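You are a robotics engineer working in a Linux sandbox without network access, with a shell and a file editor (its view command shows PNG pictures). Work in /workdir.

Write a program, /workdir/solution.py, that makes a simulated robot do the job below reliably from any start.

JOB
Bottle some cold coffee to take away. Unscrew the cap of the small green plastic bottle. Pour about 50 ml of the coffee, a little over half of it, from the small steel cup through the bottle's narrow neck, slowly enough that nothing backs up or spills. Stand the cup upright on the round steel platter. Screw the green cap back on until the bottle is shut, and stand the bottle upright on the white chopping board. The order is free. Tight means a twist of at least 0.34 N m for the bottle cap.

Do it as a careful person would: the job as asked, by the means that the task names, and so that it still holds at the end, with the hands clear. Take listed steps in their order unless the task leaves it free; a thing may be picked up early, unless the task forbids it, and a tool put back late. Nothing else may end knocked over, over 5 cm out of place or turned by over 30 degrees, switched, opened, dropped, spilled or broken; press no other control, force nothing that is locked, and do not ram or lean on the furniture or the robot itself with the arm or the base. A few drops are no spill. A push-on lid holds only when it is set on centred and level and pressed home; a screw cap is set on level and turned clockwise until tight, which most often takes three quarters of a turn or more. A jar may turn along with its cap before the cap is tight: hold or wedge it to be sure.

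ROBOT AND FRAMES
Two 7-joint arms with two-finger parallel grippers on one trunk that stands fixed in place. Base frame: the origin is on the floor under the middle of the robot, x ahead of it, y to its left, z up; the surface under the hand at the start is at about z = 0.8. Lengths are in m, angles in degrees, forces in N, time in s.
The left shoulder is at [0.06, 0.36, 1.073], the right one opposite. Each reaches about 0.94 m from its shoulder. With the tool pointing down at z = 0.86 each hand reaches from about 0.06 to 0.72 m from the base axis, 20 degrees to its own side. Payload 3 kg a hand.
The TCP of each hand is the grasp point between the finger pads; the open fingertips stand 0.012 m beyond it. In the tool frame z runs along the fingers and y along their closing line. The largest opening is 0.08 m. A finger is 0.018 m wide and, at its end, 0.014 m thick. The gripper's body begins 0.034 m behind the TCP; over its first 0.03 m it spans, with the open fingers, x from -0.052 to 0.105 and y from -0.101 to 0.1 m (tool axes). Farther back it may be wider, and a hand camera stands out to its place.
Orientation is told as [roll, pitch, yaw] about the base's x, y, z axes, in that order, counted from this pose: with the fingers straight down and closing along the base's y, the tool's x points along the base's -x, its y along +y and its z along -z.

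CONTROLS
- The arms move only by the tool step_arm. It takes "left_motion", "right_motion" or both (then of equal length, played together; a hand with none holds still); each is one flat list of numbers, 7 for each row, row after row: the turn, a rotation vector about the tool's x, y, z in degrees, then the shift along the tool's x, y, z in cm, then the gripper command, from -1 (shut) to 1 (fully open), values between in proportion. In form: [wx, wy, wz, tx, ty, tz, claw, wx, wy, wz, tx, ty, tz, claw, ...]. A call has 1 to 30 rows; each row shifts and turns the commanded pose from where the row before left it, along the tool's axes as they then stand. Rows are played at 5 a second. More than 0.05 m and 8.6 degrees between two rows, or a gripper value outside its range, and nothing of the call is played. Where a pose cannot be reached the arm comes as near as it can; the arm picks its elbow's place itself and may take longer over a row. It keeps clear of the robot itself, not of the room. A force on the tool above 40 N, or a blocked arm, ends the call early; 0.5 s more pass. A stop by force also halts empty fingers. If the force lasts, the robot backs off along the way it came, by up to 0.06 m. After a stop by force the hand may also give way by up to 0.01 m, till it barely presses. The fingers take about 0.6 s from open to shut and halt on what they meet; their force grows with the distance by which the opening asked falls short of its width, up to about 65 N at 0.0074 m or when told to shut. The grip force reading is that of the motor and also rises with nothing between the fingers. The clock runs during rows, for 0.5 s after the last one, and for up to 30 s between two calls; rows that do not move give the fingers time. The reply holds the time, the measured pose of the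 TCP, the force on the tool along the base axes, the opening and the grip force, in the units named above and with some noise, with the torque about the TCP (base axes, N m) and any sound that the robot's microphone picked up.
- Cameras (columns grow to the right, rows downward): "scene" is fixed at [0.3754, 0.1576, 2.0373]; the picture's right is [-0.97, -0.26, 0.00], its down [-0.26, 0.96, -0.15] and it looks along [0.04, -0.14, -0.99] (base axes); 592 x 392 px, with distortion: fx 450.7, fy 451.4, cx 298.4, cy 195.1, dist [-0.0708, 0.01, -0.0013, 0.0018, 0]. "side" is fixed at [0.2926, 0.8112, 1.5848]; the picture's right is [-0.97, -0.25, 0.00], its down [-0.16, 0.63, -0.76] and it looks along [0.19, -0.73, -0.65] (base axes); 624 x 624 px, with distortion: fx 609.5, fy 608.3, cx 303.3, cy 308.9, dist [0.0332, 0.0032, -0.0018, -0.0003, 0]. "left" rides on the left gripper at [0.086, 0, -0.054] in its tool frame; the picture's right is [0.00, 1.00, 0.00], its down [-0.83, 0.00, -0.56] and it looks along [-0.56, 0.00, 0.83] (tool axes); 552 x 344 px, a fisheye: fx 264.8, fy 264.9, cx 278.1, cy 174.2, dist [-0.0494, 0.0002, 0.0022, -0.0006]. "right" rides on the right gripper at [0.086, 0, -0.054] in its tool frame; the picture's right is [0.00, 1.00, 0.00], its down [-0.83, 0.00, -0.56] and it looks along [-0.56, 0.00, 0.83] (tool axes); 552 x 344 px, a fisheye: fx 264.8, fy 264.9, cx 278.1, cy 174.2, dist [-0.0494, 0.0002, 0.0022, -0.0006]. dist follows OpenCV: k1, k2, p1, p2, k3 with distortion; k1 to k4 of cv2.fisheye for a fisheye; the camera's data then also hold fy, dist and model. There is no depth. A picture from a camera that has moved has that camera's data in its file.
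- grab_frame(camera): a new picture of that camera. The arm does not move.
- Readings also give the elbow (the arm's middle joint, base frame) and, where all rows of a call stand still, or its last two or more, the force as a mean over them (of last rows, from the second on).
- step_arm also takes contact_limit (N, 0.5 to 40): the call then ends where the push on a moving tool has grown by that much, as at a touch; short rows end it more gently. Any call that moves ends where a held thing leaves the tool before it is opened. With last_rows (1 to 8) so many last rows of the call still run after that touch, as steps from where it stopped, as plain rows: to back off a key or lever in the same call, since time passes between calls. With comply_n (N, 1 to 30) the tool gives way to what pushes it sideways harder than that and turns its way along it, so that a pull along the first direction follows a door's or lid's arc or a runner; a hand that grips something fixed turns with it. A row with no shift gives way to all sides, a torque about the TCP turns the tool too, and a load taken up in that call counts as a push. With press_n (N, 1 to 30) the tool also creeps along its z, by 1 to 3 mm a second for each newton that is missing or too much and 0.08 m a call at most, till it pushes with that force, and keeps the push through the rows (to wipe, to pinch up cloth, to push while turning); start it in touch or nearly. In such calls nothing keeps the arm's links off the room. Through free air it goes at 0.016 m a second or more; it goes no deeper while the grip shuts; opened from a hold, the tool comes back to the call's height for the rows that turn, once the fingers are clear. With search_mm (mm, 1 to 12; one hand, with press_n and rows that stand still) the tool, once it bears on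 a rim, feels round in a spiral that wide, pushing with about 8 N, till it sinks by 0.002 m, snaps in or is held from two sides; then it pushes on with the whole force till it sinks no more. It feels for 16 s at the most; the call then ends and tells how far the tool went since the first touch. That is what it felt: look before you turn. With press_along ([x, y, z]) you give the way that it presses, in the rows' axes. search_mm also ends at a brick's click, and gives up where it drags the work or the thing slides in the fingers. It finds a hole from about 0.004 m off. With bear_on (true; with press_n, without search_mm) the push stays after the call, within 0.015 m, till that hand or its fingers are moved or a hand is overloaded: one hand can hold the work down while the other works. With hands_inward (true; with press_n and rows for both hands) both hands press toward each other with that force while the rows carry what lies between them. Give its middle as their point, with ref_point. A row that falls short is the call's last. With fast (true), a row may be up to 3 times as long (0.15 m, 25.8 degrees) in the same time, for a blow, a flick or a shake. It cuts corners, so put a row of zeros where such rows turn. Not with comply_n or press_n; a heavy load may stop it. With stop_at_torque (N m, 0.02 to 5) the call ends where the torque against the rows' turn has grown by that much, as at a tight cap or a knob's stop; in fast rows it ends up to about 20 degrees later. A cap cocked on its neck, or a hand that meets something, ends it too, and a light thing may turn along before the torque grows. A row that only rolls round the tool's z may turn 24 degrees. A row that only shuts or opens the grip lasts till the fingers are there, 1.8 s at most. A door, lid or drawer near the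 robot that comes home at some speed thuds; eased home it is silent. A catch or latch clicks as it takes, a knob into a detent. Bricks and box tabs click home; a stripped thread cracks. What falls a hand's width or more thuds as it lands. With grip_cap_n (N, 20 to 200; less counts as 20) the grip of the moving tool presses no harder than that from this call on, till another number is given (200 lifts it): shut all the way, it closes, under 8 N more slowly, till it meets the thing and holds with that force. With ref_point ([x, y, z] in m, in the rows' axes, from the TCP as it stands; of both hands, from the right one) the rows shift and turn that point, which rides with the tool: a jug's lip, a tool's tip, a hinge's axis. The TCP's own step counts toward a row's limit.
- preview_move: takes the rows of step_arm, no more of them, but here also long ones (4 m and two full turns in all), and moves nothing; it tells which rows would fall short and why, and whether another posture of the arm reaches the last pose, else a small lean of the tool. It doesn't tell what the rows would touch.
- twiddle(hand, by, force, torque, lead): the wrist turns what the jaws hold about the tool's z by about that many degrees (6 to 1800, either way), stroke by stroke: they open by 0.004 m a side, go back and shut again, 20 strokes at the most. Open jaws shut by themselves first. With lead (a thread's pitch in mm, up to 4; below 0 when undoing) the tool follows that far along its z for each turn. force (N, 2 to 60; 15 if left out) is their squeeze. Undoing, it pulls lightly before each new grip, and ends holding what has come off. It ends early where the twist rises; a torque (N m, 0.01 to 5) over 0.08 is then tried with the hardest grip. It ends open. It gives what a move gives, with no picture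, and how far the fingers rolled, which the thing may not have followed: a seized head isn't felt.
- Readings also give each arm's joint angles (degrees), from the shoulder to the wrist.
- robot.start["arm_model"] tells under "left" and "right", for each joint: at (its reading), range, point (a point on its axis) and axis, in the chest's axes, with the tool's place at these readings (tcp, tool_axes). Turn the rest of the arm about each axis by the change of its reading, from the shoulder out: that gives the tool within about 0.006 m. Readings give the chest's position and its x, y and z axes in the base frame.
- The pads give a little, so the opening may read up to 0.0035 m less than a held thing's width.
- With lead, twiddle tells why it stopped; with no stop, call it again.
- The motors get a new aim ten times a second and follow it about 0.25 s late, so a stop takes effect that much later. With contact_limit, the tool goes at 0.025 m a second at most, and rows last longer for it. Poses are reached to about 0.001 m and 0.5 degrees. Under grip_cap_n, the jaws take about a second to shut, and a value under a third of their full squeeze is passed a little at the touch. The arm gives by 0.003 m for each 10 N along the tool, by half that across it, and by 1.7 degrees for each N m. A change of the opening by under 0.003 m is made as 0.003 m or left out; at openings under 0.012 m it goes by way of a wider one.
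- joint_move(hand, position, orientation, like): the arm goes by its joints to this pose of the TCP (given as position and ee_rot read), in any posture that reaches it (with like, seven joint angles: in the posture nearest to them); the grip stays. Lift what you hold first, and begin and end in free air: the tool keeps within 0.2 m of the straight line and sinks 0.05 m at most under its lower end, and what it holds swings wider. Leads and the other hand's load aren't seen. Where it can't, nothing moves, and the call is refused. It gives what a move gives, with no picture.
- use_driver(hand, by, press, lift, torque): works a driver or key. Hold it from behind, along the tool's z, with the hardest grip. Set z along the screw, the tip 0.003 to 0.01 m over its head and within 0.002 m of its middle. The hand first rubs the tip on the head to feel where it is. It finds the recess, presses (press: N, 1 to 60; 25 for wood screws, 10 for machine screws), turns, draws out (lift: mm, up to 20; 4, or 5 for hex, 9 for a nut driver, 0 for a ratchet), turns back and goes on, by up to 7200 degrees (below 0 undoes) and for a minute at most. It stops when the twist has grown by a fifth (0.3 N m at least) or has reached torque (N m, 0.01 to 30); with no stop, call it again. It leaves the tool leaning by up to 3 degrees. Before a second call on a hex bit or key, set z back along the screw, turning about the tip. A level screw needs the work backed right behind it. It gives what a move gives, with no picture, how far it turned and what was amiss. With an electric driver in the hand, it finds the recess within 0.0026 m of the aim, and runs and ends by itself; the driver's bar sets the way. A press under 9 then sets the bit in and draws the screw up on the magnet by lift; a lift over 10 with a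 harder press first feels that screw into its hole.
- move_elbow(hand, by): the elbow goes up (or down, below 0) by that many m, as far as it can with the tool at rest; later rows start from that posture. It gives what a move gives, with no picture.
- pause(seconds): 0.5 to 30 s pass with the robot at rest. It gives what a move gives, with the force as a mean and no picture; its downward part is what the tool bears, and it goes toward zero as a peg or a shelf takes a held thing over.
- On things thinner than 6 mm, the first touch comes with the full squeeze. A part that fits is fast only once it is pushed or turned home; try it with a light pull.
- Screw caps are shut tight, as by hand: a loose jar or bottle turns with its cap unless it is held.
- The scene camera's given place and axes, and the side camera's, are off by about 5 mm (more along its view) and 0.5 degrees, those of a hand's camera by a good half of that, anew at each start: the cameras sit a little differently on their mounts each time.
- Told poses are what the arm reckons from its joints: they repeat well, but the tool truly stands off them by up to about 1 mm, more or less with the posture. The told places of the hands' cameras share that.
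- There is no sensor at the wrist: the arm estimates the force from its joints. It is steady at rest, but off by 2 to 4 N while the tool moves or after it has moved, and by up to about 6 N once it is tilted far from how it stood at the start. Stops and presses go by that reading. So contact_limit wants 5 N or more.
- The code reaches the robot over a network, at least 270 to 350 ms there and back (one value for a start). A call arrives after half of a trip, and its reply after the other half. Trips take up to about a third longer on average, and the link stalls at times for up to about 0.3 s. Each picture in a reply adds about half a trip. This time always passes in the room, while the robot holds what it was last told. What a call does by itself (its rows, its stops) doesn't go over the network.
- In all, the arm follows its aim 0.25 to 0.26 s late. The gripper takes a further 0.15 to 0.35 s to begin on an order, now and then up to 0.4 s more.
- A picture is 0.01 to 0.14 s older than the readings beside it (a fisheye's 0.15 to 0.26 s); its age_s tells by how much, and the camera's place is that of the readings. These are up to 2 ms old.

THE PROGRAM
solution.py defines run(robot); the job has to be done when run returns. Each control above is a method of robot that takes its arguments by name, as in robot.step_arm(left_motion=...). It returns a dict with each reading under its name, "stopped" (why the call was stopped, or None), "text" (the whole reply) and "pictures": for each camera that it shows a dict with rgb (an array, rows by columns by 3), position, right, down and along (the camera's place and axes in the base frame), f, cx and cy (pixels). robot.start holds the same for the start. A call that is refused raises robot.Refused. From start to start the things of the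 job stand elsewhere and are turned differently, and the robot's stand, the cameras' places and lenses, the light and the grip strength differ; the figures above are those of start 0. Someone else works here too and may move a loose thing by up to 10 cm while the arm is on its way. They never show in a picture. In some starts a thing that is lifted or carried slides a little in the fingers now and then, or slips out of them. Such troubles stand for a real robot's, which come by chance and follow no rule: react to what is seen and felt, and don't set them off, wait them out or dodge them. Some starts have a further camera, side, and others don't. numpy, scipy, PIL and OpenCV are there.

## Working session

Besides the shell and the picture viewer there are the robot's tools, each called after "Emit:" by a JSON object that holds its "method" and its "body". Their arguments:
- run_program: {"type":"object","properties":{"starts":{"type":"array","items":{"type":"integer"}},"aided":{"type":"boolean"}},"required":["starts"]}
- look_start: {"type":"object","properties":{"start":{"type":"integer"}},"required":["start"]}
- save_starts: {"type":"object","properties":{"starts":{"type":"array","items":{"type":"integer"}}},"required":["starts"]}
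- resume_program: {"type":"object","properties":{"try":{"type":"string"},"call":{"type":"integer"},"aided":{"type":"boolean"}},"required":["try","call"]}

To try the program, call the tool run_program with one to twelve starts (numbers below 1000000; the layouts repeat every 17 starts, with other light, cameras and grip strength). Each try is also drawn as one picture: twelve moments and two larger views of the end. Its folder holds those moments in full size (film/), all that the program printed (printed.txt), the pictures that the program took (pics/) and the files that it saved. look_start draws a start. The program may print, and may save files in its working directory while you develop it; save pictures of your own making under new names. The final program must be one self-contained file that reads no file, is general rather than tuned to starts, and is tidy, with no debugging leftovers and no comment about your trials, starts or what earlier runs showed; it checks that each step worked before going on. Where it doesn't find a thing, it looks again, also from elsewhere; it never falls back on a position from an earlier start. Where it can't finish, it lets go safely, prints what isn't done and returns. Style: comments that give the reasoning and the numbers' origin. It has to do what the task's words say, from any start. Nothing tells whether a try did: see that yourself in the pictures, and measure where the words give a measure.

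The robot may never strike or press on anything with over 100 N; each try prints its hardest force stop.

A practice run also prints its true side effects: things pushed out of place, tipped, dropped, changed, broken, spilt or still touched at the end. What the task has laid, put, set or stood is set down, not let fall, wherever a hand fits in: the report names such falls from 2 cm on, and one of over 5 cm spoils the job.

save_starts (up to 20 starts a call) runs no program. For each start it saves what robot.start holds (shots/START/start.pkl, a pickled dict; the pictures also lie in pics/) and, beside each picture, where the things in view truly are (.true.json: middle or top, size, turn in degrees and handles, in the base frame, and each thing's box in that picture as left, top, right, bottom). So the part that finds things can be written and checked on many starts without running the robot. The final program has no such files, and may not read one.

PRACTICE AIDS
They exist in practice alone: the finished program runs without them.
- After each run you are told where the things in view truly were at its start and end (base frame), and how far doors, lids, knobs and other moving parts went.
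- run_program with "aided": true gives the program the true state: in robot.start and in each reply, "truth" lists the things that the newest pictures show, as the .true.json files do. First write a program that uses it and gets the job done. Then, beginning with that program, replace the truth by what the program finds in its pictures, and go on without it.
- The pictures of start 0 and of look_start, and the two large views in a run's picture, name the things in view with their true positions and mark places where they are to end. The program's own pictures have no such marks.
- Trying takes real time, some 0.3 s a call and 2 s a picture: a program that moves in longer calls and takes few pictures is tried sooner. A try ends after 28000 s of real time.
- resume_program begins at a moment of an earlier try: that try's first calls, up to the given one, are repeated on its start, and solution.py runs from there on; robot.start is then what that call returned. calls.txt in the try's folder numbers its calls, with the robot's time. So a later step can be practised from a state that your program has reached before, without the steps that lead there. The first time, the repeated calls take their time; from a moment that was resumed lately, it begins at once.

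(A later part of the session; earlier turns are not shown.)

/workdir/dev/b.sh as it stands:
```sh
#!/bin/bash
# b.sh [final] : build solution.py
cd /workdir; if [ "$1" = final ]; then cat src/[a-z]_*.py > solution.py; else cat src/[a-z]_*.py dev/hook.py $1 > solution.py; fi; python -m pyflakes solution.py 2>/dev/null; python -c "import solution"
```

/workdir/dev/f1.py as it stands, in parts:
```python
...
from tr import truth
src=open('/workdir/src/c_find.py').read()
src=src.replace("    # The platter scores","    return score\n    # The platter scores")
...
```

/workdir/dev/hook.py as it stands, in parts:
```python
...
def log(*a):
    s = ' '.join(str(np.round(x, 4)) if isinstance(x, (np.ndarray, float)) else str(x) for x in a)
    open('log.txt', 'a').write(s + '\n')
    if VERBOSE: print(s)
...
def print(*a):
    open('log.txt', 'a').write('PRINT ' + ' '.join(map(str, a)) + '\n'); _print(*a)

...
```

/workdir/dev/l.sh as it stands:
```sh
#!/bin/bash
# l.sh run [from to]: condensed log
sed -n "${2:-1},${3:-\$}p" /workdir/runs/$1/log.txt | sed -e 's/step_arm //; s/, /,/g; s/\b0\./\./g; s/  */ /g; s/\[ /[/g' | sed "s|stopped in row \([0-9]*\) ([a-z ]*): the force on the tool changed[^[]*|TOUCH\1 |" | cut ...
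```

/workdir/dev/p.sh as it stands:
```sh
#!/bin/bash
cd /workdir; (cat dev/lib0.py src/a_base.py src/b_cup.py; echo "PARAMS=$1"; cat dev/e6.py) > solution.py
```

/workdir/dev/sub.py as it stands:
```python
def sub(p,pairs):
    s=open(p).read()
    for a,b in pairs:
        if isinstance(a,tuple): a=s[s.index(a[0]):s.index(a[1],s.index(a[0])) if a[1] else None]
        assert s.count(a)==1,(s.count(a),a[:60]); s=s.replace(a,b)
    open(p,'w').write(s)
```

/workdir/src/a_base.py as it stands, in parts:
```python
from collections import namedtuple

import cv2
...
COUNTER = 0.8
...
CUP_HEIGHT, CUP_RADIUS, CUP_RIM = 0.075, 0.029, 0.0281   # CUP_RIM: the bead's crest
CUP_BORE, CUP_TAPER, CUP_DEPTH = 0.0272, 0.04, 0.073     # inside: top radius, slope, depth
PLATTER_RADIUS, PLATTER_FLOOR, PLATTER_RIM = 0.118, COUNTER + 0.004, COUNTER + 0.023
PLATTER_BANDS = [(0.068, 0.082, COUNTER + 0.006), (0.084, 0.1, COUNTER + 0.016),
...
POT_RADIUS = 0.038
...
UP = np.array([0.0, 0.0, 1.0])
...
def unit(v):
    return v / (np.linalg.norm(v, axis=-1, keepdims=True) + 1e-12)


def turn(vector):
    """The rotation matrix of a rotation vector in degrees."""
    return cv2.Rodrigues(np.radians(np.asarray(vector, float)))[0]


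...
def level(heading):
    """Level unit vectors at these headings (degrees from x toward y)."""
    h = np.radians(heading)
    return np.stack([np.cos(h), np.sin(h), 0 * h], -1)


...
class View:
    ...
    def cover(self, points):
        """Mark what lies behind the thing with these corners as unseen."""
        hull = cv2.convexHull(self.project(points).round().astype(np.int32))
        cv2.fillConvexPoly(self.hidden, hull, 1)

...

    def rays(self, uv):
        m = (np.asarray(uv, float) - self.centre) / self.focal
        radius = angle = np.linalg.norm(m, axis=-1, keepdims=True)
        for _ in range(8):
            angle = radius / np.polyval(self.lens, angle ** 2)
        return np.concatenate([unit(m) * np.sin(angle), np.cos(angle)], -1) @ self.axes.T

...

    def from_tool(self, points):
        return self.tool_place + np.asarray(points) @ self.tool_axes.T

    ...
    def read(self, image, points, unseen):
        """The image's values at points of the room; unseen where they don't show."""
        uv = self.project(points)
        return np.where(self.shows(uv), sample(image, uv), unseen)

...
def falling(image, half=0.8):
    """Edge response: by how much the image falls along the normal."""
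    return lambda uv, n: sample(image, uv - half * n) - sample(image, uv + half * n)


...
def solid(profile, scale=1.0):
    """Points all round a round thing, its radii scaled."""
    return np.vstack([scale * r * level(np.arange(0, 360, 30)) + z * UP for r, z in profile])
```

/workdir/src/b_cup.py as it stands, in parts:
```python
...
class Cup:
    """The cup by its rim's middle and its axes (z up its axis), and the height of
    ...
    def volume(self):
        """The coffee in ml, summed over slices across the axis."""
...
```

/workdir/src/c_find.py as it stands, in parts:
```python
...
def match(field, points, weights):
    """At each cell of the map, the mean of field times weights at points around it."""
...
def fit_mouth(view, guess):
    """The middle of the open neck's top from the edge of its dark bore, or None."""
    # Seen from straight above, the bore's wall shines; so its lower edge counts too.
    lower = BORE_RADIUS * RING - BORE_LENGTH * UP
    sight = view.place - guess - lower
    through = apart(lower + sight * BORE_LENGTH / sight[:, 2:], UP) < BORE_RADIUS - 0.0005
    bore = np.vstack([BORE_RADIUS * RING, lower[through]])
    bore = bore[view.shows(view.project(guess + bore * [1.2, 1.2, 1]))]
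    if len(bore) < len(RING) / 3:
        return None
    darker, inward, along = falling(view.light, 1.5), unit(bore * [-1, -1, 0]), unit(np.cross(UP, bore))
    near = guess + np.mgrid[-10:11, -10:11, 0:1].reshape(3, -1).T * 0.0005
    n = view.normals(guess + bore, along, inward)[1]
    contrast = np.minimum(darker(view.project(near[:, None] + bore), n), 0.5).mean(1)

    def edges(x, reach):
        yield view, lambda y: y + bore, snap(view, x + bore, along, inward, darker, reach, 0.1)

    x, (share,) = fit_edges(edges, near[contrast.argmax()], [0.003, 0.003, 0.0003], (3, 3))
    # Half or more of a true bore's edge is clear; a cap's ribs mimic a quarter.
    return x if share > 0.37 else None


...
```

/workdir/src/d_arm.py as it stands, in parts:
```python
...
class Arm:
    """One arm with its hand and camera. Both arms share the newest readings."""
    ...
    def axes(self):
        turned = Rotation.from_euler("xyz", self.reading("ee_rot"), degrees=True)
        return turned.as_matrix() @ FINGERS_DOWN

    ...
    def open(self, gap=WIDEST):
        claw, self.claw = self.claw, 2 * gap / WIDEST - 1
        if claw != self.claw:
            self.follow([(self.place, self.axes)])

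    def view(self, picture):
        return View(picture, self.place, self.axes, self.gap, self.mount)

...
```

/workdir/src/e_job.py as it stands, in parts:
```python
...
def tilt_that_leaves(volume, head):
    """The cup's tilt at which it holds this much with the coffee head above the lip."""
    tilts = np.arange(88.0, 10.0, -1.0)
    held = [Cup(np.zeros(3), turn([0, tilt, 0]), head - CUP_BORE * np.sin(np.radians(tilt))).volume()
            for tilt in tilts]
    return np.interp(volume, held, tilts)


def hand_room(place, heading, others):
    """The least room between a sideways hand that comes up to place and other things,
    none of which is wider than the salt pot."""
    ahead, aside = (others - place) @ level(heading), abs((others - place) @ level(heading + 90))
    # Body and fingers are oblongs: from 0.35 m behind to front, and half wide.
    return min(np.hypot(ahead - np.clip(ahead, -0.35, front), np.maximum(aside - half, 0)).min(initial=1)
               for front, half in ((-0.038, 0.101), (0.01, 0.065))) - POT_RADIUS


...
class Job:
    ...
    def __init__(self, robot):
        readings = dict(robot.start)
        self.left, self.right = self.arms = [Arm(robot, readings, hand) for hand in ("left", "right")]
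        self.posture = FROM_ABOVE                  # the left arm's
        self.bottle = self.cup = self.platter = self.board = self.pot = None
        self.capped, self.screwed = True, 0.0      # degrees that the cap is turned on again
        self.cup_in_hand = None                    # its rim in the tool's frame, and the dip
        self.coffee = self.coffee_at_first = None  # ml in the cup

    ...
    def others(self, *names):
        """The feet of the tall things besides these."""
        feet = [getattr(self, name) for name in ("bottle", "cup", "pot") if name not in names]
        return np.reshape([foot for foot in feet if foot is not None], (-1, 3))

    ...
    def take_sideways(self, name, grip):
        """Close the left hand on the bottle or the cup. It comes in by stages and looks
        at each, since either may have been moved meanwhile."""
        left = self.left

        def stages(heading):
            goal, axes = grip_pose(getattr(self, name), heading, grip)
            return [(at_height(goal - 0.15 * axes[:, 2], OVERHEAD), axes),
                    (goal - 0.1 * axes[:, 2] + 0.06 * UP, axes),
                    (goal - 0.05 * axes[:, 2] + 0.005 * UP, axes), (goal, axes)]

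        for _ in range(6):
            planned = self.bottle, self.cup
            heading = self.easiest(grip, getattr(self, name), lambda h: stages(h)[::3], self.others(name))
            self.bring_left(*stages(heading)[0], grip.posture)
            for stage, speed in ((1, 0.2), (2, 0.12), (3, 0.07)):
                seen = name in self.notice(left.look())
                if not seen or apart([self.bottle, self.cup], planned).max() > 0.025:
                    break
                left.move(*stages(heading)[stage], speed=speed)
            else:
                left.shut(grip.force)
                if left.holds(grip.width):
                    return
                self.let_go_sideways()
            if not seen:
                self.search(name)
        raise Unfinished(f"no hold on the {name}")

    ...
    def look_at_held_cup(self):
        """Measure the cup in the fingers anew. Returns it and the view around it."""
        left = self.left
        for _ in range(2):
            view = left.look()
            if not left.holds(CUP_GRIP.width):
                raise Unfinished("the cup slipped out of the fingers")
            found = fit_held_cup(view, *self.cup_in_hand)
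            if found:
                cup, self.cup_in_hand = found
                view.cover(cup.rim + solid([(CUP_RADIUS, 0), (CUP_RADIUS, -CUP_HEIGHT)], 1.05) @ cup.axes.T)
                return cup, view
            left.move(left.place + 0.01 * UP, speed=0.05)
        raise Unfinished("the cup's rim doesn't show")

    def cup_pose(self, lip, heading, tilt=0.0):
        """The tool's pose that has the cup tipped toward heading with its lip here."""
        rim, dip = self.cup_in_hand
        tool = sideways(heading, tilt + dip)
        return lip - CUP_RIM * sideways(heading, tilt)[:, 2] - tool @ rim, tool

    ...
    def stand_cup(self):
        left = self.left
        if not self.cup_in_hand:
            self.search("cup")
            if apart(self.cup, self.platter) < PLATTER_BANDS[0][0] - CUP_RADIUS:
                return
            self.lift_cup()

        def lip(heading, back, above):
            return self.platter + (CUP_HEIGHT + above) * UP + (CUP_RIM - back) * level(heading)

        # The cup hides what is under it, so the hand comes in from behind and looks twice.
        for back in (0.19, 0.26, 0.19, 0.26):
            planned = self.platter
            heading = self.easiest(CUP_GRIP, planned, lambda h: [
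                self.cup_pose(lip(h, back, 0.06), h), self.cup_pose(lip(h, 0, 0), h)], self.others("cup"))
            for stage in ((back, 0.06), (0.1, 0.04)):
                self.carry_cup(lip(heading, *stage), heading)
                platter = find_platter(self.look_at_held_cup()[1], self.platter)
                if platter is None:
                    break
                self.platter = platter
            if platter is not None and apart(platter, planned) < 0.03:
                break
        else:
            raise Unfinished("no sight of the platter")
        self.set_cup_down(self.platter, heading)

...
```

```bash
cd /workdir && python - <<'E'
exec(open('dev/sub.py').read())
sub('src/a_base.py',[
('from collections import namedtuple\n','''"""Bottle cold coffee to take away.

The left hand holds the green bottle while the right unscrews the cap and keeps it.
The left then pours 50 ml from the steel cup and stands the cup on the platter. It
holds the bottle again while the right screws the cap on; the right carries the shut
bottle to the chopping board.

All is measured with the hand cameras, by fitting known shapes to edges in their
pictures. They see a thing together with the fingers, and the cup's lip together with
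the bottle's mouth, so that their own errors mostly cancel. Things are looked at again
as a hand comes up to them and while they are held, since they may be moved or slide.

Lengths are in m and angles in degrees, in the base frame unless said otherwise.
"""
from collections import namedtuple
'''),
('PLATTER_RADIUS, PLATTER_FLOOR, PLATTER_RIM = 0.118, COUNTER + 0.004, COUNTER + 0.023','PLATTER_FLOOR = COUNTER + 0.004'),
(('    def rays(self, uv):','    def from_tool(self'),''),
])
sub('src/c_find.py',[
('''    darker, inward, along = falling(view.light, 1.5), unit(bore * [-1, -1, 0]), unit(np.cross(UP, bore))
''','''    darker = falling(view.light, 1.5)
    inward, along = unit(bore * [-1, -1, 0]), unit(np.cross(UP, bore))
''')])
sub('src/e_job.py',[
('''    held = [Cup(np.zeros(3), turn([0, tilt, 0]), head - CUP_BORE * np.sin(np.radians(tilt))).volume()
            for tilt in tilts]
''','''    surfaces = head - CUP_BORE * np.sin(np.radians(tilts))
    held = [Cup(np.zeros(3), turn([0, tilt, 0]), surface).volume()
            for tilt, surface in zip(tilts, surfaces)]
'''),
('''    return min(np.hypot(ahead - np.clip(ahead, -0.35, front), np.maximum(aside - half, 0)).min(initial=1)
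               for front, half in ((-0.038, 0.101), (0.01, 0.065))) - POT_RADIUS
''','''    gaps = [np.hypot(ahead - np.clip(ahead, -0.35, front), np.maximum(aside - half, 0))
            for front, half in ((-0.038, 0.101), (0.01, 0.065))]
    return np.min(gaps, initial=1) - POT_RADIUS
'''),
('''        self.left, self.right = self.arms = [Arm(robot, readings, hand) for hand in ("left", "right")]
''','''        self.arms = [Arm(robot, readings, hand) for hand in ("left", "right")]
        self.left, self.right = self.arms
'''),
('''lambda h: stages(h)[::3], self.others(name))''','''lambda h: stages(h)[::3],
                                   self.others(name))'''),
('''                view.cover(cup.rim + solid([(CUP_RADIUS, 0), (CUP_RADIUS, -CUP_HEIGHT)], 1.05) @ cup.axes.T)
''','''                wall = solid([(CUP_RADIUS, 0), (CUP_RADIUS, -CUP_HEIGHT)], 1.05)
                view.cover(cup.rim + wall @ cup.axes.T)
'''),
('''                self.cup_pose(lip(h, back, 0.06), h), self.cup_pose(lip(h, 0, 0), h)], self.others("cup"))
''','''                self.cup_pose(lip(h, back, 0.06), h),
                self.cup_pose(lip(h, 0, 0), h)], self.others("cup"))
'''),
])
E
grep -n "rays\|on_plane" src/*.py
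cat > dev/x_shove.py <<'E'

# the program's belief is put 9 cm off before each step, as if the thing had been moved
def _shove(job, name, tag):
    a = _RNG.uniform(0, 360); d = 0.09 * level(a)
    setattr(job, name, getattr(job, name) + d); log('SHOVE', tag, name, d)
def _before(method, *names):
    f = getattr(Job, method); done = []
    def g(self, *a, **k):
        if not done:
            done.append(1)
            for n in names: _shove(self, n, method)
        return f(self, *a, **k)
    setattr(Job, method, g)
_before('unscrew', 'bottle'); _before('take_cup', 'cup'); _before('come_up_to_mouth', 'bottle'); _before('stand_cup', 'platter'); _before('screw_on', 'bottle')
_run = run
def run(robot):
    global _RNG
    _RNG = np.random.default_rng(int(abs(robot.start['left_position'][1]) * 1e4)); _run(robot)
E
dev/b.sh dev/x_shove.py
```

```text
(no output)
```

Emit:
{"method": "run_program", "body": {"starts": [60,61,63,64,65,67,68,69], "aided": true}}

```text
start 60: the program ran to its end; ended at 302 s after 174 calls; force stops 0; side effects: none; picture: runs/042_start60/film.png
truly, at the start (base frame, m): lime juice bottle middle [0.461, 0.045, 0.871], turned 44.0 degrees; steel cup middle [0.564, 0.173, 0.838], turned -123.0 degrees; platter top [0.51, 0.42, 0.804], turned 180.0 degrees; white chopping board top [0.519, -0.44, 0.814], turned -7.0 degrees; salt pot cap middle [0.503, -0.271, 0.965], turned -7.0 degrees; slice of bread middle [0.767, -0.337, 1.004]; slice of bread middle [0.769, -0.336, 0.991]; bottle cap middle [0.461, 0.045, 0.938], turned 44.0 degrees; salt pot middle [0.503, -0.271, 0.887], turned -7.0 degrees; slice of bread middle [0.769, -0.337, 0.979]; slice of bread middle [0.769, -0.337, 0.966]; left press lid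 middle [0.867, -0.284, 1.051], turned to 17.5 degrees (shut 0.0, open 42.0); steel platter middle [0.51, 0.42, 0.811], turned 180.0 degrees; left press dial middle [0.66, -0.3, 0.864], turned to 0.0 degrees (shut 0.0, open 240.0); drip tray middle [0.678, -0.404, 0.915], turned 180.0 degrees; slice of tomato middle [0.695, 0.44, 0.808], turned 180.0 degrees
truly, at the end (base frame, m): lime juice bottle middle [0.518, -0.444, 0.885], turned -84.0 degrees; steel cup middle [0.517, 0.42, 0.842], turned -94.0 degrees; platter top [0.51, 0.42, 0.804], turned 180.0 degrees; white chopping board top [0.519, -0.44, 0.814], turned -7.0 degrees; bottle cap middle [0.518, -0.444, 0.952], turned 11.0 degrees; salt pot cap middle [0.503, -0.271, 0.965], turned -7.0 degrees; drip tray middle [0.678, -0.404, 0.915], turned 180.0 degrees; salt pot middle [0.503, -0.271, 0.887], turned -7.0 degrees; chopping board middle [0.524, -0.402, 0.807], turned -7.0 degrees; right press dial middle [0.66, -0.565, 0.864], turned to 0.0 degrees (shut 0.0, open 240.0); slice of bread middle [0.767, -0.337, 1.004]; left press dial middle [0.66, -0.3, 0.864], turned to 0.0 degrees (shut 0.0, open 240.0); slice of bread middle [0.769, -0.336, 0.991]; slice of bread middle [0.769, -0.337, 0.979]; slice of bread middle [0.769, -0.337, 0.966]; right press lid middle [0.87, -0.528, 1.058], turned to 20.5 degrees (shut 0.0, open 42.0)
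truly, parts that move: left press lid turns from 0 (shut) to 42 (open) degrees: 17.5 at the start, 17.5 to 17.5 on the way, 17.5 at the end; left press dial turns from 0 (shut) to 240 (open) degrees: 0 at the start, 0 to 0 on the way, 0 at the end; right counter drawer slides from 0 (shut) to 380 (open) mm: 0 at the start, 0 to 0 on the way, 0 at the end; right press dial turns from 0 (shut) to 240 (open) degrees: 0 at the start, 0 to 0 on the way, 0 at the end; left counter drawer slides from 0 (shut) to 380 (open) mm: 0 at the start, 0 to 0 on the way, 0 at the end; right press lid turns from 0 (shut) to 42 (open) degrees: 20.5 at the start, 20.5 to 20.5 on the way, 20.5 at the end
Poured about 50 ml.
Shut the cap with about 0.6 N m.
Done.

start 61: the program ran to its end; ended at 312 s after 172 calls; force stops 0; side effects: none; picture: runs/042_start61/film.png
truly, at the start (base frame, m): lime juice bottle middle [0.547, -0.088, 0.871], turned -176.0 degrees; steel cup middle [0.471, 0.122, 0.838], turned -25.0 degrees; platter top [0.44, 0.303, 0.804], turned 7.0 degrees; white chopping board top [0.487, -0.419, 0.814], turned 179.0 degrees; slice of bread middle [0.717, -0.386, 1.004]; bottle cap middle [0.547, -0.088, 0.938], turned -176.0 degrees; slice of bread middle [0.719, -0.386, 0.991]; slice of bread middle [0.719, -0.387, 0.979]; slice of bread middle [0.719, -0.386, 0.966]; left press lid middle [0.817, -0.333, 1.051], turned to 17.5 degrees (shut 0.0, open 42.0); drip tray middle [0.628, -0.454, 0.915], turned -180.0 degrees; left press dial middle [0.611, -0.35, 0.864], turned to 0.0 degrees (shut 0.0, open 240.0); salt pot cap middle [0.52, -0.585, 0.965], turned 179.0 degrees
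truly, at the end (base frame, m): lime juice bottle middle [0.486, -0.415, 0.885], turned 76.0 degrees; steel cup middle [0.445, 0.303, 0.842], turned -4.0 degrees; platter top [0.44, 0.303, 0.804], turned 7.0 degrees; white chopping board top [0.487, -0.419, 0.814], turned 179.0 degrees; bottle cap middle [0.486, -0.415, 0.952], turned 168.0 degrees; salt pot cap middle [0.52, -0.585, 0.965], turned 179.0 degrees; drip tray middle [0.628, -0.454, 0.915], turned -180.0 degrees; slice of bread middle [0.717, -0.386, 1.004]; left press dial middle [0.611, -0.35, 0.864], turned to 0.0 degrees (shut 0.0, open 240.0); slice of bread middle [0.719, -0.386, 0.991]; slice of bread middle [0.719, -0.387, 0.979]; salt pot middle [0.52, -0.585, 0.887], turned 179.0 degrees; slice of bread middle [0.719, -0.386, 0.966]; chopping board middle [0.486, -0.457, 0.807], turned 179.0 degrees; right press dial middle [0.611, -0.615, 0.864], turned to 0.0 degrees (shut 0.0, open 240.0); left press lid middle [0.817, -0.333, 1.051], turned to 17.5 degrees (shut 0.0, open 42.0)
truly, parts that move: left press lid turns from 0 (shut) to 42 (open) degrees: 17.5 at the start, 17.5 to 17.5 on the way, 17.5 at the end; left press dial turns from 0 (shut) to 240 (open) degrees: 0 at the start, 0 to 0 on the way, 0 at the end; right press dial turns from 0 (shut) to 240 (open) degrees: 0 at the start, 0 to 0 on the way, 0 at the end; right counter drawer slides from 0 (shut) to 380 (open) mm: 0 at the start, 0 to 0 on the way, 0 at the end
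Poured about 50 ml.
Shut the cap with about 0.6 N m.
Done.

start 63: the program ran to its end; ended at 244 s after 137 calls; force stops 0; side effects: none; picture: runs/042_start63/film.png
truly, at the start (base frame, m): lime juice bottle middle [0.313, 0.053, 0.871], turned 22.0 degrees; steel cup middle [0.387, 0.329, 0.838], turned 64.0 degrees; platter top [0.41, 0.52, 0.804], turned 180.0 degrees; white chopping board top [0.413, -0.4, 0.814], turned 180.0 degrees; left press lid middle [0.767, -0.184, 1.051], turned to 17.5 degrees (shut 0.0, open 42.0); slice of bread middle [0.667, -0.237, 1.004]; slice of bread middle [0.669, -0.236, 0.991]; slice of bread middle [0.669, -0.237, 0.979]; slice of bread middle [0.669, -0.237, 0.966]; sandwich press plug middle [0.982, 0.04, 1.16], turned -90.0 degrees; bottle cap middle [0.313, 0.053, 0.938], turned 22.0 degrees; left press dial middle [0.561, -0.2, 0.864], turned to 0.0 degrees (shut 0.0, open 240.0); drip tray middle [0.578, -0.304, 0.915], turned 180.0 degrees
truly, at the end (base frame, m): lime juice bottle middle [0.348, -0.012, 0.871], turned 13.0 degrees; steel cup middle [0.413, 0.52, 0.842], turned 104.0 degrees; platter top [0.41, 0.52, 0.804], turned 180.0 degrees; white chopping board top [0.413, -0.4, 0.814], turned 180.0 degrees; salt pot cap middle [0.449, -0.566, 0.965], turned 180.0 degrees; bottle cap middle [0.411, -0.395, 0.822], turned 159.0 degrees; drip tray middle [0.578, -0.304, 0.915], turned 180.0 degrees; steel platter middle [0.41, 0.52, 0.811], turned 180.0 degrees; salt pot middle [0.449, -0.566, 0.887], turned 180.0 degrees; right press dial middle [0.56, -0.465, 0.864], turned to 0.0 degrees (shut 0.0, open 240.0); chopping board middle [0.413, -0.438, 0.807], turned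 180.0 degrees; slice of bread middle [0.667, -0.237, 1.004]; slice of bread middle [0.669, -0.236, 0.991]; slice of bread middle [0.669, -0.237, 0.979]; left press dial middle [0.561, -0.2, 0.864], turned to 0.0 degrees (shut 0.0, open 240.0); slice of bread middle [0.669, -0.237, 0.966]
truly, parts that move: left press lid turns from 0 (shut) to 42 (open) degrees: 17.5 at the start, 17.5 to 17.5 on the way, 17.5 at the end; left press dial turns from 0 (shut) to 240 (open) degrees: 0 at the start, 0 to 0 on the way, 0 at the end; right press dial turns from 0 (shut) to 240 (open) degrees: 0 at the start, 0 to 0 on the way, 0 at the end; right press lid turns from 0 (shut) to 42 (open) degrees: 20.5 at the start, 20.5 to 20.5 on the way, 20.5 at the end; right counter drawer slides from 0 (shut) to 380 (open) mm: 0 at the start, 0 to 0 on the way, 0 at the end; left counter drawer slides from 0 (shut) to 380 (open) mm: 0 at the start, 0 to 0 on the way, 0 at the end
Poured about 50 ml.
Trying to screw the cap on: it found no way there; nothing moved
Trying to screw the cap on: it found no way there; nothing moved
Trying to screw the cap on: it found no way there; nothing moved
Not done: screw the cap on; stand the bottle on the board.

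start 64: the program ran to its end; ended at 190 s after 110 calls; force stops 1, the hardest at 40 N; side effects: pick cup tipped; spilled 68 ml or g; something was spilt; picture: runs/042_start64/film.png
truly, at the start (base frame, m): lime juice bottle middle [0.414, 0.27, 0.871], turned 9.0 degrees; steel cup middle [0.509, 0.328, 0.838], turned 96.0 degrees; platter top [0.44, 0.701, 0.804], turned -85.0 degrees; white chopping board top [0.442, -0.319, 0.814], turned -174.0 degrees; bottle cap middle [0.414, 0.27, 0.938], turned 9.0 degrees; slice of bread middle [0.717, -0.186, 1.004]; slice of bread middle [0.719, -0.186, 0.991]; slice of bread middle [0.719, -0.187, 0.979]; left press lid middle [0.817, -0.133, 1.051], turned to 17.5 degrees (shut 0.0, open 42.0); slice of bread middle [0.719, -0.186, 0.966]; left press dial middle [0.611, -0.15, 0.864], turned to 0.0 degrees (shut 0.0, open 240.0)
truly, at the end (base frame, m): lime juice bottle middle [0.46, 0.112, 0.871], turned -16.0 degrees; steel cup middle [0.541, 0.35, 0.827], turned 121.0 degrees; platter top [0.44, 0.701, 0.804], turned -85.0 degrees; white chopping board top [0.442, -0.319, 0.814], turned -174.0 degrees; salt pot cap middle [0.495, -0.481, 0.965], turned -174.0 degrees; bottle cap middle [0.443, -0.312, 0.822], turned 122.0 degrees; drip tray middle [0.628, -0.254, 0.915], turned -180.0 degrees; salt pot middle [0.495, -0.481, 0.887], turned -174.0 degrees; chopping board middle [0.446, -0.357, 0.807], turned -174.0 degrees; right press dial middle [0.611, -0.415, 0.864], turned to 0.0 degrees (shut 0.0, open 240.0); left press dial middle [0.611, -0.15, 0.864], turned to 0.0 degrees (shut 0.0, open 240.0); slice of bread middle [0.717, -0.186, 1.004]; slice of bread middle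 [0.719, -0.186, 0.991]; slice of bread middle [0.719, -0.187, 0.979]; slice of bread middle [0.719, -0.186, 0.966]; right press lid middle [0.82, -0.377, 1.058], turned to 20.5 degrees (shut 0.0, open 42.0)
truly, parts that move: left press lid turns from 0 (shut) to 42 (open) degrees: 17.5 at the start, 17.5 to 17.5 on the way, 17.5 at the end; left press dial turns from 0 (shut) to 240 (open) degrees: 0 at the start, 0 to 0 on the way, 0 at the end; right press dial turns from 0 (shut) to 240 (open) degrees: 0 at the start, 0 to 0 on the way, 0 at the end; right press lid turns from 0 (shut) to 42 (open) degrees: 20.5 at the start, 20.5 to 20.5 on the way, 20.5 at the end; right counter drawer slides from 0 (shut) to 380 (open) mm: 0 at the start, 0 to 0 on the way, 0 at the end
Trying to pour the coffee: the left arm stopped: stopped in row 6 (left hand): the held thing left the tool; the commanded pose is now the measured one
Trying to pour the coffee: no sight of the cup
Trying to pour the coffee: no sight of the cup
Not done: pour the coffee; stand the cup on the platter; find the board again; screw the cap on; stand the bottle on the board.

start 65: the program ran to its end; ended at 321 s after 175 calls; force stops 0; side effects: none; picture: runs/042_start65/film.png
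truly, at the start (base frame, m): lime juice bottle middle [0.404, -0.02, 0.871], turned 39.0 degrees; steel cup middle [0.491, 0.152, 0.838], turned -83.0 degrees; platter top [0.386, 0.48, 0.804], turned 171.0 degrees; white chopping board top [0.408, -0.451, 0.814], turned 172.0 degrees; slice of bread middle [0.667, -0.387, 1.004]; left press lid middle [0.767, -0.334, 1.051], turned to 17.5 degrees (shut 0.0, open 42.0); slice of bread middle [0.669, -0.386, 0.991]; slice of bread middle [0.669, -0.387, 0.979]; slice of bread middle [0.669, -0.387, 0.966]; lid middle [0.9, 0.3, 1.067], turned -85.0 degrees; bottle cap middle [0.404, -0.02, 0.938], turned 39.0 degrees; left press dial middle [0.56, -0.35, 0.864], turned to 0.0 degrees (shut 0.0, open 240.0); drip tray middle [0.578, -0.454, 0.915], turned 180.0 degrees; slice of cheese middle [0.65, 0.225, 0.811]; slice of cheese middle [0.65, 0.225, 0.808]; side plate middle [0.65, 0.225, 0.81], turned 180.0 degrees
truly, at the end (base frame, m): lime juice bottle middle [0.408, -0.443, 0.885], turned -85.0 degrees; steel cup middle [0.393, 0.48, 0.842], turned -44.0 degrees; platter top [0.386, 0.48, 0.804], turned 171.0 degrees; white chopping board top [0.408, -0.451, 0.814], turned 172.0 degrees; bottle cap middle [0.408, -0.443, 0.952], turned 12.0 degrees; salt pot cap middle [0.42, -0.62, 0.965], turned 172.0 degrees; drip tray middle [0.578, -0.454, 0.915], turned 180.0 degrees; salt pot middle [0.42, -0.62, 0.887], turned 172.0 degrees; chopping board middle [0.403, -0.488, 0.807], turned 172.0 degrees; left press dial middle [0.56, -0.35, 0.864], turned to 0.0 degrees (shut 0.0, open 240.0); slice of bread middle [0.667, -0.387, 1.004]; slice of bread middle [0.669, -0.386, 0.991]; slice of bread middle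 [0.669, -0.387, 0.979]; slice of bread middle [0.669, -0.387, 0.966]; right press dial middle [0.56, -0.615, 0.864], turned to 0.0 degrees (shut 0.0, open 240.0); left press lid middle [0.767, -0.334, 1.051], turned to 17.5 degrees (shut 0.0, open 42.0)
truly, parts that move: left press lid turns from 0 (shut) to 42 (open) degrees: 17.5 at the start, 17.5 to 17.5 on the way, 17.5 at the end; left press dial turns from 0 (shut) to 240 (open) degrees: 0 at the start, 0 to 0 on the way, 0 at the end; right press lid turns from 0 (shut) to 42 (open) degrees: 20.5 at the start, 20.5 to 20.5 on the way, 20.5 at the end; right counter drawer slides from 0 (shut) to 380 (open) mm: 0 at the start, 0 to 0 on the way, 0 at the end; right press dial turns from 0 (shut) to 240 (open) degrees: 0 at the start, 0 to 0 on the way, 0 at the end; left counter drawer slides from 0 (shut) to 380 (open) mm: 0 at the start, 0 to 0 on the way, 0 at the end
Poured about 48 ml.
Shut the cap with about 0.7 N m.
Done.

start 67: the program ran to its end; ended at 340 s after 201 calls; force stops 1, the hardest at 40 N; side effects: pick cup is still touched; picture: runs/042_start67/film.png
truly, at the start (base frame, m): lime juice bottle middle [0.583, -0.044, 0.871], turned -176.0 degrees; steel cup middle [0.55, 0.215, 0.838], turned 45.0 degrees; platter top [0.465, 0.565, 0.804], turned 88.0 degrees; white chopping board top [0.513, -0.5, 0.814], turned 180.0 degrees; slice of bread middle [0.767, -0.337, 1.004]; slice of bread middle [0.769, -0.336, 0.991]; slice of bread middle [0.769, -0.337, 0.979]; bottle cap middle [0.583, -0.044, 0.938], turned -176.0 degrees; slice of bread middle [0.769, -0.337, 0.966]; left press lid middle [0.867, -0.284, 1.051], turned to 17.5 degrees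 (shut 0.0, open 42.0); drip tray middle [0.678, -0.404, 0.915], turned 180.0 degrees; left press dial middle [0.66, -0.3, 0.864], turned to 0.0 degrees (shut 0.0, open 240.0)
truly, at the end (base frame, m): lime juice bottle middle [0.583, -0.044, 0.871], turned -176.0 degrees; steel cup middle [0.546, 0.219, 0.878], turned 90.0 degrees; platter top [0.464, 0.566, 0.804], turned 89.0 degrees; white chopping board top [0.513, -0.5, 0.814], turned 180.0 degrees; right counter drawer middle [0.554, 0.197, 0.676], slid to 0.0 (shut 0.0, open 0.38); salt pot cap middle [0.549, -0.666, 0.965], turned 180.0 degrees; slice of cheese middle [0.75, 0.275, 0.811]; slice of cheese middle [0.75, 0.275, 0.808]; side plate middle [0.75, 0.275, 0.81], turned 180.0 degrees; slice of bread middle [0.711, 0.087, 0.81]; bottle cap middle [0.512, -0.491, 0.822], turned -20.0 degrees; drip tray middle [0.678, -0.404, 0.915], turned 180.0 degrees; salt pot middle [0.549, -0.666, 0.887], turned 180.0 degrees; right press dial middle [0.66, -0.565, 0.864], turned to 0.0 degrees (shut 0.0, open 240.0); chopping board middle [0.513, -0.538, 0.807], turned 180.0 degrees; slice of tomato middle [0.695, 0.44, 0.808], turned 180.0 degrees
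truly, parts that move: left press lid turns from 0 (shut) to 42 (open) degrees: 17.5 at the start, 17.5 to 17.5 on the way, 17.5 at the end; left press dial turns from 0 (shut) to 240 (open) degrees: 0 at the start, 0 to 0 on the way, 0 at the end; right press dial turns from 0 (shut) to 240 (open) degrees: 0 at the start, 0 to 0 on the way, 0 at the end; right press lid turns from 0 (shut) to 42 (open) degrees: 20.5 at the start, 20.5 to 20.5 on the way, 20.5 at the end; right counter drawer slides from 0 (shut) to 380 (open) mm: 0 at the start, 0 to 0 on the way, 0 at the end; left counter drawer slides from 0 (shut) to 380 (open) mm: 0 at the start, 0 to 0 on the way, 0 at the end
Trying to pour the coffee: the left arm stopped: stopped in row 5 (left hand): the held thing left the tool; the commanded pose is now the measured one
Poured about 50 ml.
Trying to stand the cup on the platter: the cup finds no flat ground
Trying to stand the cup on the platter: the cup finds no flat ground
Trying to stand the cup on the platter: the cup finds no flat ground
Trying to free the left hand: the cup finds no flat ground
Trying to free the left hand: the cup finds no flat ground
Trying to free the left hand: the cup finds no flat ground
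Not done: stand the cup on the platter; find the board again; screw the cap on; stand the bottle on the board.

start 68: the program ran to its end; ended at 305 s after 172 calls; force stops 0; side effects: none; picture: runs/042_start68/film.png
truly, at the start (base frame, m): lime juice bottle middle [0.523, -0.014, 0.871], turned -157.0 degrees; steel cup middle [0.478, 0.149, 0.838], turned -26.0 degrees; platter top [0.507, 0.396, 0.804], turned 95.0 degrees; white chopping board top [0.553, -0.357, 0.814], turned -173.0 degrees; bottle cap middle [0.523, -0.014, 0.938], turned -157.0 degrees; slice of bread middle [0.767, -0.387, 1.004]; slice of bread middle [0.769, -0.386, 0.991]; left press lid middle [0.867, -0.334, 1.051], turned to 17.5 degrees (shut 0.0, open 42.0); slice of bread middle [0.769, -0.387, 0.979]; slice of bread middle [0.769, -0.387, 0.966]; steel platter middle [0.507, 0.396, 0.811], turned 95.0 degrees; salt pot cap middle [0.61, -0.517, 0.965], turned -173.0 degrees; left press dial middle [0.66, -0.35, 0.864], turned to 0.0 degrees (shut 0.0, open 240.0); drip tray middle [0.678, -0.454, 0.915], turned 180.0 degrees
truly, at the end (base frame, m): lime juice bottle middle [0.551, -0.351, 0.885], turned 93.0 degrees; steel cup middle [0.508, 0.395, 0.842], turned 5.0 degrees; platter top [0.507, 0.396, 0.804], turned 95.0 degrees; white chopping board top [0.553, -0.357, 0.814], turned -173.0 degrees; bottle cap middle [0.551, -0.351, 0.952], turned -178.0 degrees; salt pot cap middle [0.61, -0.517, 0.965], turned -173.0 degrees; drip tray middle [0.678, -0.454, 0.915], turned 180.0 degrees; left press dial middle [0.66, -0.35, 0.864], turned to 0.0 degrees (shut 0.0, open 240.0); slice of bread middle [0.767, -0.387, 1.004]; slice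 of bread middle [0.769, -0.386, 0.991]; slice of bread middle [0.769, -0.387, 0.979]; slice of bread middle [0.769, -0.387, 0.966]; salt pot middle [0.61, -0.517, 0.887], turned -173.0 degrees; chopping board middle [0.558, -0.394, 0.807], turned -173.0 degrees; left press lid middle [0.867, -0.334, 1.051], turned to 17.5 degrees (shut 0.0, open 42.0); right press dial middle [0.66, -0.615, 0.864], turned to 0.0 degrees (shut 0.0, open 240.0)
truly, parts that move: left press lid turns from 0 (shut) to 42 (open) degrees: 17.5 at the start, 17.5 to 17.5 on the way, 17.5 at the end; left press dial turns from 0 (shut) to 240 (open) degrees: 0 at the start, 0 to 0 on the way, 0 at the end; right counter drawer slides from 0 (shut) to 380 (open) mm: 0 at the start, 0 to 0 on the way, 0 at the end; right press dial turns from 0 (shut) to 240 (open) degrees: 0 at the start, 0 to 0 on the way, 0 at the end; left counter drawer slides from 0 (shut) to 380 (open) mm: 0 at the start, 0 to 0 on the way, 0 at the end
Poured about 50 ml.
Shut the cap with about 0.8 N m.
Done.

start 69: the program ran to its end; ended at 307 s after 173 calls; force stops 0; side effects: none; picture: runs/042_start69/film.png
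truly, at the start (base frame, m): lime juice bottle middle [0.485, -0.077, 0.871], turned 23.0 degrees; steel cup middle [0.499, 0.177, 0.838], turned 53.0 degrees; platter top [0.43, 0.587, 0.804], turned -88.0 degrees; white chopping board top [0.472, -0.4, 0.814], turned -171.0 degrees; left press lid middle [0.817, -0.284, 1.051], turned to 17.5 degrees (shut 0.0, open 42.0); slice of bread middle [0.717, -0.337, 1.004]; slice of bread middle [0.719, -0.336, 0.991]; slice of bread middle [0.719, -0.337, 0.979]; slice of bread middle [0.719, -0.337, 0.966]; bottle cap middle [0.485, -0.077, 0.938], turned 23.0 degrees; left press dial middle [0.61, -0.3, 0.864], turned to 0.0 degrees (shut 0.0, open 240.0); drip tray middle [0.628, -0.404, 0.915], turned 180.0 degrees; sandwich press plug middle [1.032, -0.06, 1.16], turned -90.0 degrees; right press lid middle [0.82, -0.528, 1.058], turned to 20.5 degrees (shut 0.0, open 42.0); slice of bread middle [0.661, -0.029, 0.81]
truly, at the end (base frame, m): lime juice bottle middle [0.471, -0.392, 0.885], turned -93.0 degrees; steel cup middle [0.432, 0.584, 0.842], turned 103.0 degrees; platter top [0.43, 0.587, 0.804], turned -88.0 degrees; white chopping board top [0.472, -0.4, 0.814], turned -171.0 degrees; bottle cap middle [0.471, -0.392, 0.952], turned 9.0 degrees; salt pot cap middle [0.533, -0.558, 0.965], turned -171.0 degrees; drip tray middle [0.628, -0.404, 0.915], turned 180.0 degrees; salt pot middle [0.533, -0.558, 0.887], turned -171.0 degrees; chopping board middle [0.478, -0.437, 0.807], turned -171.0 degrees; left press dial middle [0.61, -0.3, 0.864], turned to 0.0 degrees (shut 0.0, open 240.0); slice of bread middle [0.717, -0.337, 1.004]; slice of bread middle [0.719, -0.336, 0.991]; slice of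 bread middle [0.719, -0.337, 0.979]; slice of bread middle [0.719, -0.337, 0.966]; right press dial middle [0.61, -0.565, 0.864], turned to 0.0 degrees (shut 0.0, open 240.0); left press lid middle [0.817, -0.284, 1.051], turned to 17.5 degrees (shut 0.0, open 42.0)
truly, parts that move: left press lid turns from 0 (shut) to 42 (open) degrees: 17.5 at the start, 17.5 to 17.5 on the way, 17.5 at the end; left press dial turns from 0 (shut) to 240 (open) degrees: 0 at the start, 0 to 0 on the way, 0 at the end; right press lid turns from 0 (shut) to 42 (open) degrees: 20.5 at the start, 20.5 to 20.5 on the way, 20.5 at the end; right press dial turns from 0 (shut) to 240 (open) degrees: 0 at the start, 0 to 0 on the way, 0 at the end; right counter drawer slides from 0 (shut) to 380 (open) mm: 0 at the start, 0 to 0 on the way, 0 at the end; left counter drawer slides from 0 (shut) to 380 (open) mm: 0 at the start, 0 to 0 on the way, 0 at the end
Poured about 51 ml.
Shut the cap with about 0.6 N m.
Done.
```

```bash
cd /workdir && for s in 64 67; do n=$(grep -n "left the tool" runs/042_start$s/log.txt | head -1 | cut -d: -f1); echo == $s; W=260 dev/l.sh 042_start$s $((n-7)) $((n+8)) | sed 's/; the commanded pose is now the measured one//'; done; echo; n=$(grep -n "no flat" runs/042_start67/log.txt | head -1 | cut -d: -f1); W=220 dev/l.sh 042_start67 $((n-12)) $((n+6)); echo; grep "Cup(" runs/042_start67/log.txt | head -9 | cut -c1-150; n=$(grep -n "no way" runs/042_start63/log.txt | head -1 | cut -d: -f1); W=220 dev/l.sh 042_start63 $((n-6)) $((n+2))
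```

```text
== 64
 find_green [.4587 .1091 .7991] true [.46,.112,.871] -16.0 0
67 left t 118.2 [.4892,.3786,.8791] [-.6,1.9,1.4] [.22,-.04,.06] .0795 .0 [-6 16 -19 144 81 77 21] Ltw .06
 find_cup [.5083 .3293 .8012] true [.509,.328,.838] 96.0 0
 find_green [.4586 .1085 .7996] true [.46,.112,.871] -16.0 0
70 left t 122.3 [.5062,.3346,.8573] [-.9,3.2,3.0] [.19,.19,.13] .0795 .2 [-3 20 -15 143 89 75 19] Ltw .13
71 left {'grip_cap_n': 40} t 124.8 [.5063,.3347,.8573] [-.9,3.2,2.7] [.18,.21,.14] .0564 33.1 [-3 20 -15 143 89 75 19] Ltw .14
 [.0192 . . 20.2305] Cup([.5087 .3286 .8754] tilt .5 86.5ml) true tilt 0
74 left t 129.9 stopped in row 6 (left hand): the held thing left the tool [.5063,.3347,.9549] [-.1,2.6,2.2] [.1,.17,.21] .0452 .0 [-3 2 -16 147 82 72 32] Ltw .21
PRINT Trying to pour the coffee: the left arm stopped: stopped in row 6 (left hand): the held thing left the tool
75 left t 131.7 [.5064,.3347,.9549] [-.6,2.9,1.6] [.03,.1,.23] .0799 .1 [-3 2 -16 147 82 72 32] Ltw .23
76 left t 133.6 [.4826,.3964,.9792] [-2.4,2.7,1.3] [.09,-.04,.41] .0799 .0 [-8 -1 -21 147 72 77 35] Ltw .41
77 left t 135.3 [.4823,.3961,1.0499] [-.3,2.4,2.0] [-.03,.15,.09] .0799 .1 [-9 -12 -21 147 68 78 46] Ltw .09
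78 left t 137.0 [.4521,.4711,1.0504] [-.5,2.1,1.9] [.03,.12,.02] .0799 .1 [-14 -8 -27 142 59 87 43] Ltw .02
 find_cup None true [.541,.349,.827] 121.0 88
 find_green [.4587 .1107 .7995] true [.46,.112,.871] -16.0 0
81 joint_move left t 141.4 [.4207,.3848,1.2201] [-1.5,.3,1.4] [-.1,-.28,.01] .0799 .1 [-1 -26 -2 121 -2 99 -3] Ltw .01
== 67
 find_green [.5874 -.0449 .7997] true [.583,-.044,.871] -176.0 0
61 left t 105.5 [.5433,.2701,.879] [-.6,-.1,.8] [.3,-.01,.1] .0794 .0 [1 21 -10 134 83 76 26] Ltw .1
 find_cup [.5514 .2173 .8015] true [.55,.215,.838] 45.0 0
 find_green [.5869 -.0456 .8004] true [.583,-.044,.871] -176.0 0
64 left t 109.5 [.5507,.2229,.8567] [-.6,1.3,1.0] [.54,.03,-.03] .0794 .0 [4 25 -7 133 89 72 24] Ltw -.03
65 left {'grip_cap_n': 40} t 111.5 [.5506,.223,.8569] [-.9,1.4,1.1] [.55,-.01,-.02] .0555 36.6 [4 25 -7 133 89 72 24] Ltw -.02
 [.0199 .0001 -.0001 19.8783] Cup([.5515 .2164 .8756] tilt .4 87.0ml) true tilt 0
68 left t 115.3 stopped in row 5 (left hand): the held thing left the tool [.5509,.2222,.9435] [-.1,-.8,.4] [.35,.26,-.1] .0509 .1 [4 12 -7 137 85 71 34] Ltw -.1
PRINT Trying to pour the coffee: the left arm stopped: stopped in row 5 (left hand): the held thing left the tool
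69 left t 117.4 [.5509,.2221,.9434] [.1,-.7,.4] [.27,.0,-.13] .0794 .0 [4 12 -7 137 85 71 34] Ltw -.13
70 left t 119.2 [.5412,.2872,.9675] [.4,-.5,.0] [.32,.09,-.1] .0794 .0 [-1 8 -12 137 77 77 36] Ltw -.1
71 left t 120.8 [.5406,.2872,1.0501] [-.2,-1.4,.8] [.53,.03,-.11] .0794 .0 [-1 -2 -12 137 73 78 46] Ltw -.11
72 left t 122.5 [.527,.3669,1.0497] [.9,-.4,1.0] [.3,.2,-.12] .0794 .0 [-6 0 -17 134 66 86 44] Ltw -.12
 find_cup [.5486 .2216 .8002] true [.545,.218,.838] 49.0 0
 find_green [.5886 -.043 .7998] true [.583,-.044,.871] -176.0 0
75 left t 126.4 [.5328,.3197,.9511] [-.1,.0,.7] [.42,-.02,-.02] .0794 .1 [-4 11 -14 137 74 80 33] Ltw -.02

 find_platter [.476 .556 .804] true [.465,.565,.804] 88.0 None
127 left t 219.1 [.2715,.7265,.9011] [.9,-.2,.1] [.17,.12,.06] .0536 38.3 [-48 30 -38 126 63 105 17] Ltw .06
 [.0388 .0001 -.0033 14.8106] Cup([.2767 .7221 .9391] tilt .4 36.3ml) true tilt 0
 find_platter [.456 .58 .804] true [.465,.565,.804] 88.0 None
130 left t 223.8 [.3743,.6484,.8804] [-.7,.9,1.9] [.29,.3,-.07] .0536 38.4 [-37 25 -31 136 75 93 18] Ltw -.07
 [.0388 .0001 -.0033 14.8266] Cup([.379 .6444 .9187] tilt .4 36.2ml) true tilt 0
 find_platter [.468 .564 .804] true [.465,.565,.804] 88.0 None
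133 left t 228.4 [.4636,.5687,.8702] [-.1,.5,.6] [.29,.34,-.1] .0536 38.6 [-28 22 -22 141 89 83 19] Ltw -.1
 [.0388 .0001 -.0033 14.8576] Cup([.4688 .5643 .9086] tilt .5 36.1ml) true tilt 0
136 left {'contact_limit': 6} t 233.4 TOUCH10 [.4633,.5681,.8482] [.9,-.1,2.6] [.29,.4,-.04] .0536 38.8 [-29 26 -22 139 90 84 17] Ltw -.04
 [.0388 .0001 -.0033 14.8157] Cup([.4687 .5637 .8864] tilt .2 36.2ml) true tilt 1
139 left t 237.1 [.4622,.5682,.8806] [.7,-.1,-.7] [-.01,.08,-.05] .0536 38.5 [-28 20 -23 141 88 83 20] Ltw -.05
PRINT Trying to stand the cup on the platter: the cup finds no flat ground
140 left t 239.9 [.3133,.6862,.9004] [1.1,-.7,.7] [.31,.29,-.12] .0532 35.0 [-44 24 -35 134 68 98 18] Ltw -.12
 [.0459 .0001 -.0027 11.4895] Cup([.3205 .6806 .9451] tilt 2.9 36.4ml) true tilt 3
 find_platter [.464 .568 .804] true [.465,.565,.804] 88.0 None
143 left t 244.5 [.3807,.6344,.873] [1.1,1.0,.2] [.36,.19,.07] .0532 34.6 [-39 26 -28 138 78 94 16] Ltw .07
 [.0459 .0001 -.0027 11.4913] Cup([.3857 .6304 .9194] tilt .5 36.3ml) true tilt 0
 find_platter [.472 .564 .804] true [.465,.565,.804] 88.0 None

       [ 0.0199  0.0001 -0.0001 19.8783] Cup([0.5515 0.2164 0.8756] tilt 0.4 87.0ml) true tilt 0
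       [ 0.0197 -0.     -0.0009 20.1011] Cup([0.5458 0.2201 0.8757] tilt 0.5 86.9ml) true tilt 0
       [ 0.0198 -0.     -0.0009 20.1314] Cup([0.6798 0.0797 1.0421] tilt 0.3 87.0ml) true tilt 1
       [ 0.0197  0.     -0.0009 20.288 ] Cup([0.6337 0.1693 1.0429] tilt 0.5 87.1ml) true tilt 0
       [ 0.0197 -0.     -0.0009 19.9701] Cup([0.6014 0.0251 0.9948] tilt 23.4 84.9ml) true tilt 24
       [ 0.0197 -0.     -0.0009 20.2952] Cup([ 0.5942 -0.0023  0.9841] tilt 36.5 85.1ml) true tilt 37
       [ 0.0197  0.     -0.0009 20.2785] Cup([ 0.5892 -0.0215  0.9823] tilt 42.4 84.0ml) true tilt 43
       [ 0.02    0.0001 -0.0015 23.6206] Cup([0.6034 0.043  0.9944] tilt 3.0 43.8ml) true tilt 3
       [ 0.0288  0.0001 -0.0025 19.3365] Cup([0.66   0.1583 1.051 ] tilt 3.9 45.2ml) true tilt 4
 find_board [.412 -.44 .814] [. . .] true [.413,-.438,.807] 180.0 0
 find_pot [.452 -.572 .814] true [.449,-.566,.887] 180.0 0
SHOVE screw_on bottle [-.0765 -.0475 . ]
123 right t 218.6 [.4206,-.1695,1.2209] [.2,.2,.1] [.01,-.06,.01] .0277 55.7 [21 -19 3 115 7 96 -46] Ltw -.89
124 right t 221.1 [.3839,-.3899,1.2205] [-.7,3.2,1.6] [-.5,-.05,-.04] .0277 55.7 [12 -43 -12 134 -8 88 -67] Ltw -.9
125 left t 223.2 [.3577,.5678,1.0501] [4.0,6.8,3.8] [-.02,.29,-.86] .08 .1 [-30 -23 -33 156 58 75 48] Ltw -.86
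126 joint_move left REFUSED it found no way there; nothing moved
PRINT Trying to screw the cap on: it found no way there; nothing moved
127 joint_move left REFUSED it found no way there; nothing moved
```

```bash
cd /workdir && for r in runs/03[026]_* runs/042_*; do echo -n "$r "; grep "Cup(" $r/log.txt | python -c "
import sys,re
p=None;o=[]
for l in sys.stdin:
    m=re.match(r'\s*\[([^\]]*)\]',l)
    if not m: continue
    v=[float(x) for x in m.group(1).split()]
    if len(v)!=4: continue
    if p and (abs(v[0]-p[0])>.0012 or abs(v[2]-p[2])>.0012 or abs(v[3]-p[3])>2.5): o.append('(%.0f %.0f %.0f°)'%((v[0]-p[0])*1e3,(v[2]-p[2])*1e3,v[3]-p[3]))
    p=v
print(' '.join(o))"; done
```

```text
runs/030_start35 
runs/030_start36 
runs/030_start37 
runs/030_start39 
runs/030_start41 
runs/030_start42 
runs/032_start43 (2 -3 2°) (2 1 -5°)
runs/032_start44 
runs/032_start45 
runs/032_start46 
runs/032_start47 (2 -3 1°) (2 -2 3°) (8 -0 -8°)
runs/032_start48 
runs/032_start49 
runs/032_start50 (3 -0 -2°)
runs/032_start51 
runs/032_start53 (3 -0 -2°)
runs/036_start43 
runs/036_start47 
runs/036_start54 
runs/036_start55 
runs/036_start56 (1 2 -1°)
runs/036_start57 (5 -2 -2°) (5 0 -2°)
runs/036_start58 (1 2 -1°)
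runs/036_start59 
runs/036_start62 (0 -2 4°)
runs/036_start66 
runs/042_start60 
runs/042_start61 
runs/042_start63 
runs/042_start64 
runs/042_start65 (9 1 -5°)
runs/042_start67 (0 -1 3°) (9 -1 -4°) (10 -1 -4°) (7 1 -3°) (6 1 -3°) (2 1 -1°)
runs/042_start68 
runs/042_start69 (2 0 -4°)
```

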